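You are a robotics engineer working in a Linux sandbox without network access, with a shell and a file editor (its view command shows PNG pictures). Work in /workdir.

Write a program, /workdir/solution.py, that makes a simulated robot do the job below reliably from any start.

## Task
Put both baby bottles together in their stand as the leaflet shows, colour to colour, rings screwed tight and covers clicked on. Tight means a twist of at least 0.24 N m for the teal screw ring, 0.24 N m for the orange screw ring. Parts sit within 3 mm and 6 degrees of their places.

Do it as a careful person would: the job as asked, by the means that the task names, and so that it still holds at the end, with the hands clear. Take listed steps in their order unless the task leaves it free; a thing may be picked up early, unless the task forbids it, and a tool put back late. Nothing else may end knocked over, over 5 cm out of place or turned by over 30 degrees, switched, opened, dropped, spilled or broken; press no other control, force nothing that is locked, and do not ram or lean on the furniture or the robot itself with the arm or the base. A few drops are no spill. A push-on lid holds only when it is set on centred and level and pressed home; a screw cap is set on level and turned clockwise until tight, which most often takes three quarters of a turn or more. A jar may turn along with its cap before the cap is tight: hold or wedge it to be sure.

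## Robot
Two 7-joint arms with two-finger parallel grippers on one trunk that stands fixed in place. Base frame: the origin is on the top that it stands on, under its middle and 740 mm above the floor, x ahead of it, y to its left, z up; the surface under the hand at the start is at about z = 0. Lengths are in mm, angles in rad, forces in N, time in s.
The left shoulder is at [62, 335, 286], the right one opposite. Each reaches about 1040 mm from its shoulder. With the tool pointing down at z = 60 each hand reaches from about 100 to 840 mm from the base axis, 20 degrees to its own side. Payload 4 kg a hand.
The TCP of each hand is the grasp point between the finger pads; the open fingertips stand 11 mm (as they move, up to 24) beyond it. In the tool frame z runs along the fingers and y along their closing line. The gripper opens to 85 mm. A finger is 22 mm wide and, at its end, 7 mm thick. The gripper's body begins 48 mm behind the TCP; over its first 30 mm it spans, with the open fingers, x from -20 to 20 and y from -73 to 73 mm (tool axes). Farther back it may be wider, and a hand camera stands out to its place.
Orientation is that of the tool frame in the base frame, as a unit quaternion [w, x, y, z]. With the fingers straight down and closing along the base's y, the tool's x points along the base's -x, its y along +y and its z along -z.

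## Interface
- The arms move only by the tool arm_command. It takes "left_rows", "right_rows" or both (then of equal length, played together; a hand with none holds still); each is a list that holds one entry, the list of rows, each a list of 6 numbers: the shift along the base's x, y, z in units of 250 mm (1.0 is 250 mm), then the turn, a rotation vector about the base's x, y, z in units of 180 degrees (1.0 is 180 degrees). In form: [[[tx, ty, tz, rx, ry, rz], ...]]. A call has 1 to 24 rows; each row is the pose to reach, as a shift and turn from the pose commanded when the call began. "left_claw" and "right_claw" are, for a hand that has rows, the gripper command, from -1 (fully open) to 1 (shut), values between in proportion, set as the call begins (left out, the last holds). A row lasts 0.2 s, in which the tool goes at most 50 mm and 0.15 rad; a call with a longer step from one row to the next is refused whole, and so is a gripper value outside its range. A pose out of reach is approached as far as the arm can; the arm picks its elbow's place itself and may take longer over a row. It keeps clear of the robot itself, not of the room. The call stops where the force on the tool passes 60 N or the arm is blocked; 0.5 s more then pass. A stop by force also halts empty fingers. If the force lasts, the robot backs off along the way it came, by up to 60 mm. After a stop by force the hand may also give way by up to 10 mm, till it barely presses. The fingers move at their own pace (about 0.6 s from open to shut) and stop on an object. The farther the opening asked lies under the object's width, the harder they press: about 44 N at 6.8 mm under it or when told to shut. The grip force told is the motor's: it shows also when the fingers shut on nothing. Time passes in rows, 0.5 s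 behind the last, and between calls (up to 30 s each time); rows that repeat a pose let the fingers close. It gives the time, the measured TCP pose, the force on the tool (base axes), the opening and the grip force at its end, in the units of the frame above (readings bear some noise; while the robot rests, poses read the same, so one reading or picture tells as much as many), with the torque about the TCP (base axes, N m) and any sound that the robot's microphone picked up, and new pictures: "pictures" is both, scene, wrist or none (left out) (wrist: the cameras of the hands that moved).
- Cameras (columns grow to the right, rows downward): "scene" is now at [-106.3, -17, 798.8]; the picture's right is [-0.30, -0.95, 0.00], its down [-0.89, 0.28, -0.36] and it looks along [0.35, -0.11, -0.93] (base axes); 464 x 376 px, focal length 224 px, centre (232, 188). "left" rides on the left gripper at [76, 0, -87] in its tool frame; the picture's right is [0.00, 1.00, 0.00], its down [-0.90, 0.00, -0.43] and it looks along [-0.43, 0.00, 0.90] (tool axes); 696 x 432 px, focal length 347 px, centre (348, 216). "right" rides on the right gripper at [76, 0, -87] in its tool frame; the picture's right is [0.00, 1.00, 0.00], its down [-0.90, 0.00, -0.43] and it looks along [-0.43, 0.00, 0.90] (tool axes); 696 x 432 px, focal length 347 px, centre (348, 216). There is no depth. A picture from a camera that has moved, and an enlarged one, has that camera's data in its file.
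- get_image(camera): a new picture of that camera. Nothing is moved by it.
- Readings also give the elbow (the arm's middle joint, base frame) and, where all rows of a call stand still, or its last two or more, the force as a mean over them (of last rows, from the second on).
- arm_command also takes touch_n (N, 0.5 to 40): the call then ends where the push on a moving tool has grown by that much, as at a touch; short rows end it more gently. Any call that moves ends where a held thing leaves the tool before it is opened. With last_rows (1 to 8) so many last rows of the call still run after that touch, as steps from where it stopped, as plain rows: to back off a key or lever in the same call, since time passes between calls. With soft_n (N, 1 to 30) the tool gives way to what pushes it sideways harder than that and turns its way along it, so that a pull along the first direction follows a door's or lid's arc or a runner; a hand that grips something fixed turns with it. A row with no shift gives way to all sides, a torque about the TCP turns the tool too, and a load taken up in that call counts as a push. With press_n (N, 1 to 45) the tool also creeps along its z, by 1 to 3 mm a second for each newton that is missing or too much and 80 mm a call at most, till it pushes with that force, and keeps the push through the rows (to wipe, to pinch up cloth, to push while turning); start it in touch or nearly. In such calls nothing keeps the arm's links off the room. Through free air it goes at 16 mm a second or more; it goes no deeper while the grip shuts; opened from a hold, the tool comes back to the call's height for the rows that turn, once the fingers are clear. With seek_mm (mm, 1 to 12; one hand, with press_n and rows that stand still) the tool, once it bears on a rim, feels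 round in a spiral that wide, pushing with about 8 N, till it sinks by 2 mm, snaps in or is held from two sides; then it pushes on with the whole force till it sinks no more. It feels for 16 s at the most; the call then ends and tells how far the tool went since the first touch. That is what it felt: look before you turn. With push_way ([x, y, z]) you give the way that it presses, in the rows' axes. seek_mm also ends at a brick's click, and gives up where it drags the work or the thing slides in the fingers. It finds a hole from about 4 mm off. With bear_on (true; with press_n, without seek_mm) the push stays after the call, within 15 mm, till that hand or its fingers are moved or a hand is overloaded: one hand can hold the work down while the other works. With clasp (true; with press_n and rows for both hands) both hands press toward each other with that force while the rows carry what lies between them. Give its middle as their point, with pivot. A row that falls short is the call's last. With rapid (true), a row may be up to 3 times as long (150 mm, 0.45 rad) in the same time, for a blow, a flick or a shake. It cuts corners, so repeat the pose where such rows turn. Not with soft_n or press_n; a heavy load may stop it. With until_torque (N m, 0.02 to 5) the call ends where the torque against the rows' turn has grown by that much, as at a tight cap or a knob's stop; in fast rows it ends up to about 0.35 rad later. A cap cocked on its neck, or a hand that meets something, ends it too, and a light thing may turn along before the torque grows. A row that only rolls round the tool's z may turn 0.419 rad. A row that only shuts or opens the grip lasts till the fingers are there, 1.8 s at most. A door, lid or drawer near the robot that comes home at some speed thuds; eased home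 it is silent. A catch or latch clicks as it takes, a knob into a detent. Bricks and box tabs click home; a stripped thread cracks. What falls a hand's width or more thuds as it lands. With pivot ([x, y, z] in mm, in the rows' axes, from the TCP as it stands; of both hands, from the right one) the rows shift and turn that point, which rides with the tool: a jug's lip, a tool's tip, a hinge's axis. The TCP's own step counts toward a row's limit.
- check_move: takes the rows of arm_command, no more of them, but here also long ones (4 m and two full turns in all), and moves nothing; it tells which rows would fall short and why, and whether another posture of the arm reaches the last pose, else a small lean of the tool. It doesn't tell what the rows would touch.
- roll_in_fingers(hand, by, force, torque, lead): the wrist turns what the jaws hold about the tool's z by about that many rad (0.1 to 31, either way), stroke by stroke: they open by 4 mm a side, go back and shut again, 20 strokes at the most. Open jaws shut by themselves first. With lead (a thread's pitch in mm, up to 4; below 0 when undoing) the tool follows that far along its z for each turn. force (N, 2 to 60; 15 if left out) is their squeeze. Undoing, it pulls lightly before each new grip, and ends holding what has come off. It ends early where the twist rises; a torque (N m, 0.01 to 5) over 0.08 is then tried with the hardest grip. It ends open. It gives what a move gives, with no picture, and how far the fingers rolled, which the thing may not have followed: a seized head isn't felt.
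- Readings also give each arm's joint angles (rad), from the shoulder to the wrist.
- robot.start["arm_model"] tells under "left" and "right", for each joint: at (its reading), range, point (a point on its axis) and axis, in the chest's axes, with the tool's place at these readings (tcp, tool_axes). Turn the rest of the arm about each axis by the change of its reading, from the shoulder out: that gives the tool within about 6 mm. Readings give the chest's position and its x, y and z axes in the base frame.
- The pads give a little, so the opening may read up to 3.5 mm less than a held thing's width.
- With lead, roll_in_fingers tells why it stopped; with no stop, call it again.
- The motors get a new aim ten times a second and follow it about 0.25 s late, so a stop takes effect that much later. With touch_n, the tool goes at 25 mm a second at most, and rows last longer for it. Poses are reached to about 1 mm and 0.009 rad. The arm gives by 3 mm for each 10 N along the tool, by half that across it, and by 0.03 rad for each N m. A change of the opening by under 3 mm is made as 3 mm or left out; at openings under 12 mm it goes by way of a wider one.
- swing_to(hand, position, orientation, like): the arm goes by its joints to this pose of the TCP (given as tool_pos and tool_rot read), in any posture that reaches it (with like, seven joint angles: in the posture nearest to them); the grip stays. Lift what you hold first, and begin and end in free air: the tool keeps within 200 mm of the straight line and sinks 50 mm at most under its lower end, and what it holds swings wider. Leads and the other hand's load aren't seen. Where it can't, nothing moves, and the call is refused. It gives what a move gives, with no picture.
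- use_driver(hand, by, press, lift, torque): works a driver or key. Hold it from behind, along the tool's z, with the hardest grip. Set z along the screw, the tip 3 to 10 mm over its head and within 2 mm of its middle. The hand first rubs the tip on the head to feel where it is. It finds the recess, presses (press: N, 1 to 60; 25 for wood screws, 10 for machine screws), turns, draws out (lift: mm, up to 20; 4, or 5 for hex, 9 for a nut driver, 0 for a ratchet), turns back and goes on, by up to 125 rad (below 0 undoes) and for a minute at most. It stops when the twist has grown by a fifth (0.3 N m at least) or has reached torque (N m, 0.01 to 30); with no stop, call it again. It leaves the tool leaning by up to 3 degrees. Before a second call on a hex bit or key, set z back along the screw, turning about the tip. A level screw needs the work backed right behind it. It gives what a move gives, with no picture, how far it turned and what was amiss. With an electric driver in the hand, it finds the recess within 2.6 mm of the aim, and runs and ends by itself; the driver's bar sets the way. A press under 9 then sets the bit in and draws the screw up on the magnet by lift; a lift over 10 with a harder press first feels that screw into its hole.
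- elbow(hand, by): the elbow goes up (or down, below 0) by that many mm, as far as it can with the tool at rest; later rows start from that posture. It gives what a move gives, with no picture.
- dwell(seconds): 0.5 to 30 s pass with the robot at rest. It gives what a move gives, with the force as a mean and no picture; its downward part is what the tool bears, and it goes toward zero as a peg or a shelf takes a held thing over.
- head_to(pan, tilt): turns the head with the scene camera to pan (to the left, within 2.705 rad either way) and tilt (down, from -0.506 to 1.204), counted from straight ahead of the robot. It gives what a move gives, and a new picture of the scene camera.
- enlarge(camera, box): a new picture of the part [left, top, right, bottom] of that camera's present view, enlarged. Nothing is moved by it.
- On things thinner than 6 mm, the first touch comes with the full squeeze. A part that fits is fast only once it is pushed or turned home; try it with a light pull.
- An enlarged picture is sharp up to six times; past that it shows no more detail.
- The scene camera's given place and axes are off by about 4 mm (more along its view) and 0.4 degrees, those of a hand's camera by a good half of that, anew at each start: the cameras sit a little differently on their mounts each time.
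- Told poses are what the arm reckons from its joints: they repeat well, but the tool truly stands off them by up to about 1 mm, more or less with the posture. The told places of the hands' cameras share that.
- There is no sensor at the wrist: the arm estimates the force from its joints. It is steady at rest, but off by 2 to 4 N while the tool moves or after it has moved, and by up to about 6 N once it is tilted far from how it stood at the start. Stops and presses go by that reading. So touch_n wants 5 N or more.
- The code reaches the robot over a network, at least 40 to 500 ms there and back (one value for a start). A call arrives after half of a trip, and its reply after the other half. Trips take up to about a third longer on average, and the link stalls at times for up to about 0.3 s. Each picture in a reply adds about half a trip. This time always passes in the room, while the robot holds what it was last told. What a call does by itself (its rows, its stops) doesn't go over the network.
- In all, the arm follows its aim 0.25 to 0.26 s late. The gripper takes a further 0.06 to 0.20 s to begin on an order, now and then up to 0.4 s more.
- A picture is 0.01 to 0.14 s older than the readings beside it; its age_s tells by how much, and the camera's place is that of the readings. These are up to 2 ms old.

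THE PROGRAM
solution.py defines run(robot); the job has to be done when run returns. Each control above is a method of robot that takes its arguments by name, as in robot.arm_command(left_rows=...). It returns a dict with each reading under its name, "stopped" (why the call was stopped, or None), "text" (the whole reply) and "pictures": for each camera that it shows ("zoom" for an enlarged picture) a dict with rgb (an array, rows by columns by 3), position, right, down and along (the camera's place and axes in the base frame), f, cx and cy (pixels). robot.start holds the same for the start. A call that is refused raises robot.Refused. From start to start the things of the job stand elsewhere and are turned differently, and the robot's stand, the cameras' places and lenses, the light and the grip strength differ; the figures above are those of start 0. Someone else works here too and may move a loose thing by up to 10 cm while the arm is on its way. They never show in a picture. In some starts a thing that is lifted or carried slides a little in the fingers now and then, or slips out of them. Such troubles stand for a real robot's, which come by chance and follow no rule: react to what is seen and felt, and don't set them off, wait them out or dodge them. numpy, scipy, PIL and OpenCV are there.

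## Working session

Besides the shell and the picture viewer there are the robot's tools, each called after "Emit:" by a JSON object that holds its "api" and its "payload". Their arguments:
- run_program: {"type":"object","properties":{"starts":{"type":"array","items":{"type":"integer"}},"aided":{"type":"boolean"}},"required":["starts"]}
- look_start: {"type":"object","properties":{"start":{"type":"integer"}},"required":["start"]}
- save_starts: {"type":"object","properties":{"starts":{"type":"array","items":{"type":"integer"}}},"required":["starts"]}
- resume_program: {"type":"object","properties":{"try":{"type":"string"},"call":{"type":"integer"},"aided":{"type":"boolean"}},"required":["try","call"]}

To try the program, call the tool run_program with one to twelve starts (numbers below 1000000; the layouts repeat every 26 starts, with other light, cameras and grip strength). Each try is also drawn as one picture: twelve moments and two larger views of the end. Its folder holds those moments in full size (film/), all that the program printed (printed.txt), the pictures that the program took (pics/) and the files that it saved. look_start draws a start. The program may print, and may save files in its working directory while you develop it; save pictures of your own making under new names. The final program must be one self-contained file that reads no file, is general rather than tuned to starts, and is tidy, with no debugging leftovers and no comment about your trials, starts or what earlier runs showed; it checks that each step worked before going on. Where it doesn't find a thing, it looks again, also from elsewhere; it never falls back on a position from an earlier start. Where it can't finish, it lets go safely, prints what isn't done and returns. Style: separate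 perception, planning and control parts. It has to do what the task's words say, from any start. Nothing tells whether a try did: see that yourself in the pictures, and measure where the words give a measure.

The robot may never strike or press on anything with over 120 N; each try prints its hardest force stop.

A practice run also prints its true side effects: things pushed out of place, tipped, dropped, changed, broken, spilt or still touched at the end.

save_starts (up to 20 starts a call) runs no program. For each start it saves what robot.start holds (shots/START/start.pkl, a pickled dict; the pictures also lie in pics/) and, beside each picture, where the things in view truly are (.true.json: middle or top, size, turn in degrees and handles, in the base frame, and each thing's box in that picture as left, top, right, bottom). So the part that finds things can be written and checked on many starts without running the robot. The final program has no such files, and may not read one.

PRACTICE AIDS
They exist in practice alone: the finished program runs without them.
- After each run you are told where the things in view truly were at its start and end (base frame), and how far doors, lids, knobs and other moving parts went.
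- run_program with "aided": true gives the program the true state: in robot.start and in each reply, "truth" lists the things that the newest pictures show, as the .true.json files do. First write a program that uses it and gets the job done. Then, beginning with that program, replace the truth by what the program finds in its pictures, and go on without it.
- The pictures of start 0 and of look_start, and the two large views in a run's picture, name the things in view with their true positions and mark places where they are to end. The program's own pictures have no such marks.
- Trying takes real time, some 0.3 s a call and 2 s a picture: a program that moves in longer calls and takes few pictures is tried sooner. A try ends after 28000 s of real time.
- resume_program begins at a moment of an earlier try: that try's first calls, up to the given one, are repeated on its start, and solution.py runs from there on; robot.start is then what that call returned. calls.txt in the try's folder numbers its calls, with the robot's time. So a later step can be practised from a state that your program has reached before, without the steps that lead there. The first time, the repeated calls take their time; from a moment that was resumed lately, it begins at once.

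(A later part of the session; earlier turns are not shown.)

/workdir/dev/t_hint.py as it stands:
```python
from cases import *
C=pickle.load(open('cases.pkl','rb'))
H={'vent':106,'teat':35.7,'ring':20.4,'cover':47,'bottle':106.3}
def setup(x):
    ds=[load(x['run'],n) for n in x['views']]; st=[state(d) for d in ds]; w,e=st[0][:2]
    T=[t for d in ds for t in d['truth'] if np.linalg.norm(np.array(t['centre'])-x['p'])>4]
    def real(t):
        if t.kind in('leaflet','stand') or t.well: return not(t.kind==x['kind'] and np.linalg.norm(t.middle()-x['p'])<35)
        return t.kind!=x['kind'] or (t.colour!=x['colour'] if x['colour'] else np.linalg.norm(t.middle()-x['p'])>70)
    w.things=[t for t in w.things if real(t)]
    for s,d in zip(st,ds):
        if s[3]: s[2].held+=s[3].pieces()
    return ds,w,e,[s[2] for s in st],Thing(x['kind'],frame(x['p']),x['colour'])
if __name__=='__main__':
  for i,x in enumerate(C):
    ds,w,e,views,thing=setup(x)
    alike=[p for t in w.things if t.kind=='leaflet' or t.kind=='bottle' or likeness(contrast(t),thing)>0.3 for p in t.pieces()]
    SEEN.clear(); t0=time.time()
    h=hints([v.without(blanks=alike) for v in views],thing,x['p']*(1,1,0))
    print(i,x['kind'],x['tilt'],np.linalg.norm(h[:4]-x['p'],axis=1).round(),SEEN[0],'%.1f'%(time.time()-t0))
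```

View /workdir/view/v.png

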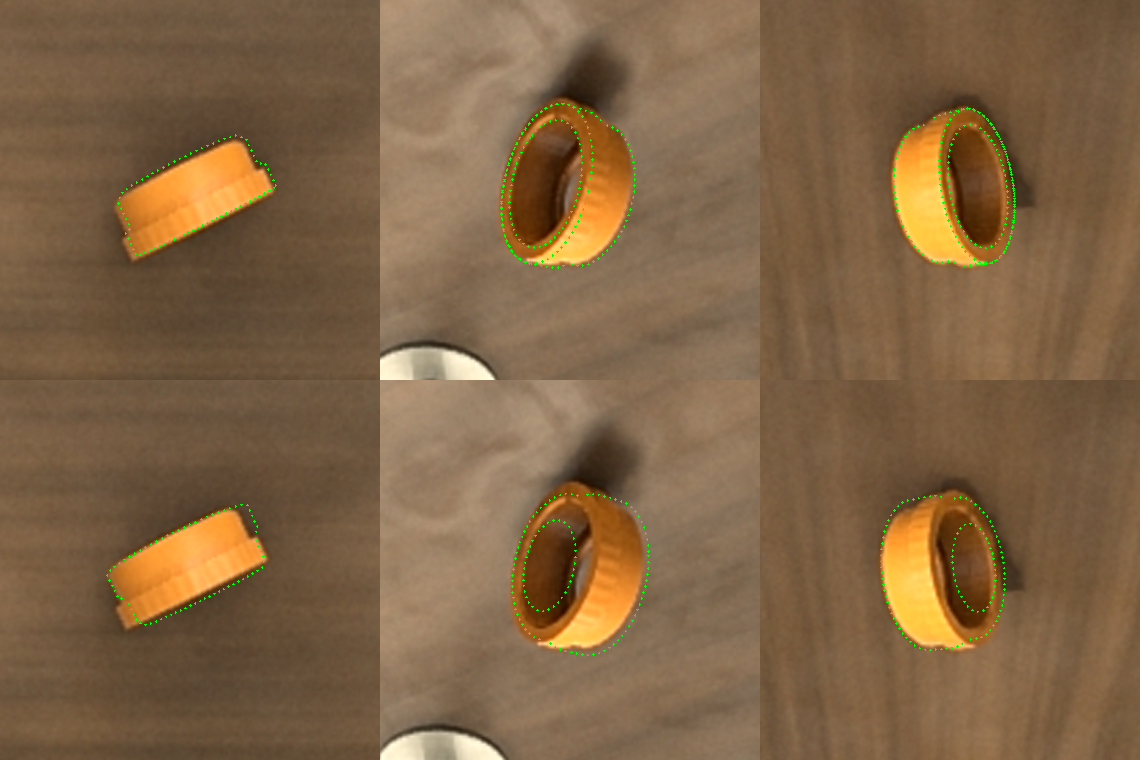

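```bash
cd /workdir/dev && cat cases.py t_exam.py t_exam2.py
```

```text
# cases.py BATCH.. : finds dropped parts and the wrist views that show them at rest -> cases.pkl
from lib import *
def kind_of(t): 
    n=t['name']; return [k for s,k in (('leaflet','leaflet'),('stand','stand'),('holder','holder'),('vent','vent'),('teat','teat'),('ring','ring'),('cover','cover'),('star','bottle')) if s in n][0], ('teal' if 'teal' in n else 'orange' if 'orange' in n else None)
if __name__=='__main__':
  out=[]
  for run in [r for b in sys.argv[1:] for r in runs(b+'_*')]:
    first={}; groups={}
    for i in range(count(run)):
        d=pickle.load(open(f'/workdir/runs/{run}/view{i:03d}.pkl','rb'))
        for t in d['truth'] or []:
            k,c=kind_of(t); p=np.array(t['centre'])
            if k in('leaflet','stand','holder'): continue
            if i<3: first.setdefault(k,[]).append(p); continue
            if 'side' not in d or not d['upset'] or any(np.linalg.norm(p-q)<6 for q in first.get(k,[])): continue
            if d['load'] and np.linalg.norm(p-d['tool'][:3,3])<90: continue
            if p[2]>55 and t['tilt']<8: continue
            eye=np.array(d['position']); r=np.linalg.norm(p-eye); loc=np.array([d['right'],d['down'],d['along']])@(p-eye); px=d['f']*loc[:2]/loc[2]+(d['cx'],d['cy'])
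            if not(r<480 and 50<px[0]<646 and 40<px[1]<330): continue
            g=groups.setdefault(k,[]); m=[x for x in g if np.linalg.norm(x['p']-p)<1.5 and abs(x['tilt']-t['tilt'])<2]
            if not m: g.append(dict(run=run,kind=k,colour=c,p=p,tilt=t['tilt'],views=[])); m=g[-1:]
            m[0]['views'].append((i,unit(eye-p),r))
    for g in groups.values():
        for x in g:
            V=x['views']
            if len(V)<2: continue
            import itertools
            best=max(itertools.combinations(V[:14],min(3,len(V))),key=lambda c:sum(np.arccos(np.clip(a[1]@b[1],-1,1))**0.5 for a,b in itertools.combinations(c,2)))
            x['spread']=max(np.degrees(np.arccos(np.clip(a[1]@b[1],-1,1))) for a,b in itertools.combinations(best,2)); x['views']=[v[0] for v in best]
            if x['spread']>20: out.append(x)
  pickle.dump(out,open('cases.pkl','wb'))
  for i,x in enumerate(out): print(i,x['run'][-3:],x['kind'],x['p'],x['tilt'],x['views'],'%.0f'%x['spread'])
from t_hint import *
for i in list(range(len(C)))[int(sys.argv[1])::2]:
    x=C[i]; ds,w,e,views,thing=setup(x); w.lost=[thing]; SEEN.clear(); t0=time.time(); e.examine(views,thing,x['p'])
    c=thing.pose[:3,3]+thing.pose[:3,2]*H[x['kind']]/2; er=np.linalg.norm(c-x['p']); dt=abs(np.degrees(tilt_of(thing.pose))-x['tilt'])
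    if thing in w.lost or er>3.5 or dt>4: print(i,x['kind'],x['tilt'],'LOST' if thing in w.lost else 'e%.0f dt%.0f'%(er,dt),str(SEEN[1:]).replace('np.float64','').replace('np.float32','')[:200],'%.0fs'%(time.time()-t0),flush=True)
    # negative: a kind that is not there (or is known)
    k,c=[(k,c) for k in ORDER for c in COLOURS][(i*7)%10]
    w.things=[t for t in w.things if t is not thing]+([thing] if thing not in w.lost else [])
    if thing in w.lost or any(kind_of(t)[0]==k and not any(o.kind==k and np.linalg.norm(o.middle()-t['centre'])<45 for o in w.things) for d in ds for t in d['truth']): continue
    n=Thing(k,frame(x['p']),None if k in('vent','teat') else c); w.lost=[n]; SEEN.clear(); e.examine(views,n,x['p'])
    S=[s for s in SEEN if isinstance(s,tuple) and s[0].startswith('examine')]
    if n not in w.lost or any(s[2]>0.55 and s[3]>0.4 for s in S): print(i,'NEG',n,'ACCEPTED' if n not in w.lost else '',[(float(s[2]),float(s[3])) for s in S],flush=True)
from t_hint import *
import lib
def feats(w,views,part):
    out=[]
    for v in views:
        c=v.without(w.things,part.middle()); m=(c.covered(part.pieces())&c.free)>0
        if m.sum()<30: continue
        ins=c.colour[m]; wood=TableMap(v,w.table,w.things).wood
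        out.append((round(float(unlikeness(np.median(ins,axis=0)-wood,contrast(part))),1),star_colour(ins) if part.kind=='bottle' else ''))
    pts=np.concatenate(part.pieces())[::4]; pts=np.r_[pts,(pts+part.middle())/2]
    gap=min((Solid(p,rot=t.pose[:3,:3]).gaps(pts[None],np.zeros(len(pts)))[0],t.kind) for t in w.things for p in t.pieces())
    return out,'gap %.0f %s low %.0f'%(*gap,lowest(part.kind,part.pose))
for a in sys.argv[1:]:
    i=int(a.rstrip('n')); x=C[i]; ds,w,e,views,thing=setup(x); w.lost=[thing]; SEEN.clear(); things=list(w.things); e.examine(views,thing,x['p'])
    if thing in w.lost: continue
    if a[-1]=='n':
        k,c=[(k,c) for k in ORDER for c in COLOURS][(i*7)%10]; thing=Thing(k,frame(x['p']),None if k in('vent','teat') else c); w.lost=[thing]; things=list(w.things); SEEN.clear(); e.examine(views,thing,x['p'])
    w.things=things
    print(a,thing,thing.middle().round(),SEEN[0][:2],*feats(w,views,thing),flush=True)
```

```bash
cd /workdir; ls; wc src/*; cat dev/build_final.sh
```

```text
__pycache__
dev
pics
runs
shots
solution.py
src
start0
view
   105    437   3424 src/a_geometry.py
   219   1533  10719 src/b_shapes.py
   658   4544  37114 src/c_perception.py
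   640   4598  36616 src/d_planning.py
   145    703   6516 src/e_control.py
   528   2635  25804 src/f_job.py
  2295  14450 120193 total
# clean build: sh dev/build_final.sh [target]
cd /workdir; T=${1:-solution.py}; cat src/[a-f]_*.py | grep -v -E 'DEBUG\(|LOG\.append|SEEN\.append' > $T; python3 -c "
import ast,sys; s=open('$T').read(); ast.parse(s); exec(compile(s,'$T','exec'),{'__name__':'m'}) if 0 else None; print(len(s.splitlines()),'lines; longest',max(map(len,s.splitlines())))"
```

```bash
cd /workdir; cat src/a_geometry.py src/b_shapes.py
```

```text
"""Puts two baby bottles together in their stand.

The file has five parts: geometry and the shapes of the things, perception, planning, control, and the job.
Lengths are in mm, angles in rad, forces in N. A pose is a 4 x 4 matrix.
"""
from contextlib import contextmanager
from copy import copy
from dataclasses import dataclass, field, replace

import cv2
import numpy as np
from scipy import ndimage
from scipy.spatial.transform import Rotation

# ======================================================================================================================
# Geometry
# ======================================================================================================================

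X, Y, Z = np.eye(3)
ORIGIN = np.zeros(3)


def unit(v):
    v = np.asarray(v, float)
    return v / np.maximum(np.linalg.norm(v, axis=-1, keepdims=True), 1e-12)


def rot_about(axis, angle):
    """Rotation matrices about one unit axis, for an angle or an array of angles."""
    x, y, z = axis
    k = np.array([[0, -z, y], [z, 0, -x], [-y, x, 0.0]])
    angle = np.asarray(angle, float)[..., None, None]
    return np.eye(3) + np.sin(angle) * k + (1 - np.cos(angle)) * (k @ k)


def rot_between(a, b):
    """The least rotation that takes one direction into another."""
    cross = np.cross(a, b)
    return rot_about(unit(cross), np.arctan2(np.linalg.norm(cross), a @ b))


def frame(pos=ORIGIN, rot=np.eye(3)):
    pos, rot = np.asarray(pos, float), np.asarray(rot, float)
    pose = np.zeros(np.broadcast_shapes(pos.shape[:-1], rot.shape[:-2]) + (4, 4))
    pose[..., :3, :3], pose[..., :3, 3], pose[..., 3, 3] = rot, pos, 1
    return pose


def turn(axis, angle):
    return frame(ORIGIN, rot_about(axis, angle))


def moved(pose, shift):
    return frame(pose[..., :3, 3] + shift, pose[..., :3, :3])


def backed(tool, distance):
    """A tool pose drawn back along its fingers."""
    return moved(tool, -distance * tool[..., :3, 2])


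def apply(pose, points):
    return points @ np.swapaxes(pose[..., :3, :3], -1, -2) + pose[..., None, :3, 3]


def along(pos, axis):
    """The pose with z along the axis and y level."""
    axis = unit(axis)
    side = unit(np.cross(Z, axis)) if abs(axis[2]) < 0.99999 else Y
    side = unit(side - axis * (side @ axis))
    return frame(pos, np.c_[np.cross(side, axis), side, axis])


def tilt_of(pose):
    return float(np.arccos(np.clip(pose[2, 2], -1, 1)))


def distance(a, b):
    return float(np.linalg.norm(a[:3, 3] - b[:3, 3]))


def circle(radius, height, x=0.0, y=0.0, count=48):
    angle = np.linspace(0, 2 * np.pi, count, endpoint=False)
    return np.c_[x + radius * np.cos(angle), y + radius * np.sin(angle), np.full(count, float(height))]


def lathe(*profile, x=0.0):
    """Points of a convex body of revolution, from pairs of radius and height."""
    return np.concatenate([circle(radius, height, x) for radius, height in profile])


def box(xs, ys, zs):
    return np.array([(x, y, z) for x in xs for y in ys for z in zs], float)


DIRECTIONS = np.concatenate([circle(np.cos(e), np.sin(e), count=16) for e in np.radians([-68, -45, -20, 0, 20, 45, 68])]
                            + [[Z, -Z]])


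def sleeve(centres, radii):
    """Convex pieces, each the hull of two balls that follow one another."""
    balls = np.array(centres)[:, None] + np.array(radii)[:, None, None] * DIRECTIONS
    return list(np.concatenate([balls[1:], balls[:-1]], axis=1))


# ======================================================================================================================
# The things. Each is a union of convex pieces, with its origin in the middle of its lower end and z along its axis.
# ======================================================================================================================

COLOURS = ("teal", "orange")
WELLS = {"teal": -48.0, "orange": 48.0}  # along the stand's x, which points to its rounder end
ORDER = ("bottle", "vent", "teat", "ring", "cover")

TABLE = (1300, 830)
PLATE = np.concatenate([circle(radius, height, x, y) for height in (0, 6)
                        for radius, x, y in ((20, -70, 22), (20, -70, -22), (40, 50, 2), (40, 50, -2))])
SHAPES = {
    "table": [box((-1, 1), (-1, 1), (0,)) * (*TABLE, 0) / 2],
    "stand": [PLATE] + [lathe((32.5, 6), (32.5, 34), x=x) for x in WELLS.values()],
    "bottle": [lathe((23, 0), (25.5, 3), (26.7, 12), (26.7, 78), (26, 84.5), (20, 90.3)),
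               lathe((20.2, 90.3), (20.2, 106.3))],
    "vent": [lathe((3.5, 0.6), (3.5, 70)), lathe((3.5, 70), (14.5, 85.5), (16, 88.5), (16, 91.5)),
             lathe((19.2, 91.5), (19.2, 94)), lathe((8.5, 94), (8.5, 103), (7, 106))],
    "teat": [lathe((19.2, 0), (19.2, 2.5)), lathe((14.8, 2.5), (14.8, 8.5), (13, 14.5), (6, 20)),
             lathe((5.2, 20), (5.7, 31), (5.3, 33.3), (3, 35.7))],
    "ring": [lathe((26.3, 0), (26.2, 8.5)), lathe((23.9, 8.5), (23.9, 18.4), (22, 20.4))],
    "cover": [lathe((26.4, 0), (26, 15), (25.4, 25), (24.1, 30), (20, 40.8), (13.7, 45.2), (4, 47))],
    "holder": [lathe((30, 0), (30, 5)), lathe((8, 5), (8, 66))],
    "leaflet": [np.r_[box((-210, 210), (-96, 96), (0,)), box((-210, 210), (38,), (265,))]],
}


@dataclass(frozen=True)
class Fitting:
    """How a kind of part is gripped and where it goes."""
    seat: float  # height of its origin above the table when it is set on
    entry: float  # how far it is lowered into or over what lies under it
    grip_at: float  # height on the part of the lowest point of the fingers
    width: float  # its width there
    squeeze: float  # the opening asked to hold it
    leans: tuple  # angles between the fingers and its axis, the best first
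    depth: float = 5  # how far inside the pads' edges its axis runs


UPRIGHT_LEANS = (0, 0.3, -0.3, 0.6, -0.6, 0.8, 0.95, 1.1, 1.3, 1.5)
FITTINGS = {
    "bottle": Fitting(7, 28, 91.5, 40.4, 35, UPRIGHT_LEANS),
    "vent": Fitting(21, 94, 79.5, 38.4, 33, (-0.7, -0.9, -0.5, -1.1, 1.2, 1.4, -0.3), 10),
    "teat": Fitting(115, 13, 3.5, 29.6, 24, UPRIGHT_LEANS),
    "ring": Fitting(106, 46, 1.5, 53, 47, UPRIGHT_LEANS),
    "cover": Fitting(109.5, 43, 2.5, 53.4, 49.5, UPRIGHT_LEANS),
    "holder": Fitting(0, 0, 30, 16, 11, UPRIGHT_LEANS),
}
RESTS = {  # the tilts at which a kind of thing lies still, the usual one first
    "bottle": (0, 1.57), "vent": (1.4, np.pi), "teat": (0, 1.97), "ring": (0, 1.85, np.pi),
    "cover": (0, 1.94, 1.6, np.pi), "stand": (0,), "holder": (0,),
}
BELLIES = {  # where a tipped part can be gripped: the height on it, and its width there
    "bottle": (50, 53), "vent": (50, 7), "teat": (1.3, 38.4), "ring": (4.3, 53), "cover": (10, 53),
}
SOFT = ("teat", "cover")
RING_TIGHT = 100.4  # height of a ring that is screwed home
RING_LEDGE = 8.5
LEAD = 4 / (2 * np.pi)  # how far a ring runs down its thread for each radian
RIM = 113.3  # height of a bottle's rim in the stand
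UNKNOWN = 30.0**2 * np.eye(2)
NOWHERE = frame((500, 0, -500))  # the pose of what has not been seen yet


@dataclass(eq=False)
class Thing:
    kind: str
    pose: np.ndarray
    colour: str = None
    well: str = None  # the colour of the well in which it is mounted
    done: bool = False  # whether it is mounted for good
    home: np.ndarray = None  # where it stood before it was slid aside
    doubt: np.ndarray = field(default_factory=lambda: UNKNOWN)  # the covariance of its place on the table

    def pieces(self):
        return [apply(self.pose, piece) for piece in SHAPES[self.kind]]

    def middle(self):
        return apply(self.pose, np.concatenate(SHAPES[self.kind]).mean(axis=0)[None])[0]

    def __str__(self):
        return f"{self.colour} {self.kind}" if self.colour else self.kind


def extent(kind):
    return np.ptp(np.concatenate(SHAPES[kind]), axis=0)


def lowest(kind, pose):
    return np.concatenate(Thing(kind, pose).pieces())[:, 2].min()


def overlap(thing, others):
    """About how deep a thing reaches into any of the others."""
    points = np.concatenate(thing.pieces())[::4]
    points, depths = np.r_[points, (points + thing.middle()) / 2], [0]
    for other in others:
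        normals = other.pose[:3, :3] @ DIRECTIONS.T
        depths += [((piece @ normals).max(axis=0) - points @ normals).min(axis=1).max() for piece in other.pieces()]
    return max(depths)


def resting(kind, pose):
    """The nearest pose in which a thing lies still on the table, with its middle over the same place."""
    tilt = min(RESTS[kind], key=lambda rest: abs(rest - tilt_of(pose)))
    axis = (turn(Z, np.arctan2(pose[1, 2], pose[0, 2])) @ turn(Y, tilt))[:3, 2]
    thing = Thing(kind, frame(ORIGIN, rot_between(pose[:3, 2], axis) @ pose[:3, :3]))
    x, y, _ = Thing(kind, pose).middle() - thing.middle()
    return moved(thing.pose, (x, y, -lowest(kind, thing.pose)))


class World:
    """What is known of the table: its things, and its edges that may have a wall."""

    def __init__(self):
        self.table, self.things = None, []
        self.edges = []  # (outward normal, offset, may have a wall)
        self.upset = False  # whether anything may have been tipped over
        self.lost = [Thing(kind, NOWHERE, None if kind in ("vent", "teat", "holder") else colour)
                     for kind in FITTINGS for colour in COLOURS] + [Thing("stand", NOWHERE)]

    def all(self, kind):
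        return [thing for thing in self.things if thing.kind == kind]

    def loose(self, kind, colour):
        return [thing for thing in self.all(kind) if not thing.well and thing.colour in (None, colour)]

    def mounted(self, well):
        """What a well holds, from the bottle up."""
        stack = [thing for thing in self.things if well and thing.well == well]
        return sorted(stack, key=lambda thing: ORDER.index(thing.kind))

    def missing(self):
        return [thing for thing in self.lost if thing.kind != "holder" and not thing.well]

    def obstacles(self):
        """A holder is not sought when it goes out of sight, so its last place is kept clear."""
        return self.things + [thing for thing in self.lost if thing.kind == "holder"]

    def open_steps(self):
        done = {(thing.kind, thing.well) for thing in self.things + self.lost if thing.done}
        return [(kind, well) for kind in ORDER for well in COLOURS if (kind, well) not in done]

    def lose(self, thing):
        """Notes that a thing is not where it was. The stand takes along what it holds."""
        gone = [thing] + [other for other in self.things if other.well and thing.kind == "stand"]
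        self.things, self.lost = [other for other in self.things if other not in gone], self.lost + gone
        thing.well, thing.done = None, False

    def regain(self, thing, pose):
        back = [other for other in self.lost if other is thing or (other.well and thing.kind == "stand")]
        self.things, self.lost = self.things + back, [other for other in self.lost if other not in back]
        thing.doubt = UNKNOWN
        self.move(thing, pose @ turn(Z, np.pi * (thing.kind == "stand" and pose[:3, 0] @ thing.pose[:3, 0] < 0)))

    def well_place(self, well):
        return apply(self.all("stand")[0].pose, WELLS[well] * X[None])[0]

    def move(self, thing, pose):
        """Notes a loose thing's new pose. What the stand holds goes along if the wells have left it."""
        thing.pose = pose
        for well in COLOURS if thing.kind == "stand" else ():
            stack = self.mounted(well)
            if stack and np.linalg.norm((stack[0].pose[:3, 3] - self.well_place(well))[:2]) > 4:
                stack[0].doubt = thing.doubt
                self.shift_stack(well, self.well_place(well) - stack[0].pose[:3, 3])

    def shift_stack(self, well, shift):
        for thing in self.mounted(well):
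            thing.pose = moved(thing.pose, shift * (1, 1, 0))

    def follow_stacks(self):
        """Keeps the stand under its two bottles."""
        if all(map(self.mounted, COLOURS)):
            teal, orange = (self.mounted(colour)[0].pose[:3, 3] * (1, 1, 0) for colour in COLOURS)
            self.all("stand")[0].pose = frame((teal + orange) / 2, rot_about(Z, np.arctan2(*(orange - teal)[1::-1])))

    def seat(self, kind, well):
        """The pose at which a part is set on."""
        stack = self.mounted(well)
        x, y, _ = stack[0].pose[:3, 3] if stack else self.well_place(well)
        return frame([x, y, FITTINGS[kind].seat])


# The robot's shapes


def finger_tip(width):
    """How far the fingertips stand beyond the TCP."""
    return 24.3 - 57.15 * (1 - np.sqrt(1 - (width / 114.3 - 0.1) ** 2))


def gripper_pieces(width):
    """The hand in the tool frame, as groups of balls (x, y, z, radius)."""
    tip, half = finger_tip(width), width / 2
    crank = 0.58 - np.arcsin((half - 5.7) / 57.15)
    pivot = np.array([half + 7.5, tip - 44.5])
    heel, knuckle = pivot + (18, -6.5), np.array([30.6 + 31.7 * np.cos(crank), -83.5 + 31.7 * np.sin(crank)])
    bars = (heel, knuckle, (0, 0.5, 1)), (pivot, np.array([13.2, -77.5]), (0, 0.4))
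    pad = [(x, half + r, tip - z, r) for x in (-7, 7) for z, r in ((4, 3.6), (13, 4), (23, 5), (33, 6))]
    links = [(x, *(a + t * (b - a)), 9) for x in (-6, 6) for a, b, steps in bars for t in steps]
    body = [(0, 16, -68, 20), (0, -16, -68, 20), (0, 0, -105, 39), (0, 0, -140, 40), (0, 0, -195, 46), (0, 0, -250, 48),
            (-42, 0, -90, 16), (-42, 0, -114, 16), (81, 0, -99, 25), (60, 20, -146, 29), (60, -20, -146, 29)]
    mirror = np.array([1, -1, 1, 1])
    return [np.array(pad), pad * mirror, np.array(links), links * mirror, np.array(body, float)]


def finger_pieces(width):
    """Convex pieces in the tool frame that cover the fingers."""
    tip, half = finger_tip(width), width / 2
    pads = [box((-11, 11), (side * half, side * (half + 6.5)), (tip - 37.5, tip)) for side in (1, -1)]
    backs = [box((-8, 8), (side * (half + 6.5), side * (half + 13)), (tip - 45, tip - 9)) for side in (1, -1)]
    links = [balls[:, None, :3] + 13 * DIRECTIONS[::3] for balls in gripper_pieces(width)[2:4]]
    return pads + backs + [link.reshape(-1, 3) for link in links]


MAST_PIECES = sleeve([(0, 0, 0), (10, 0, 100), (-85, 0, 440)], [55, 60, 28])
```

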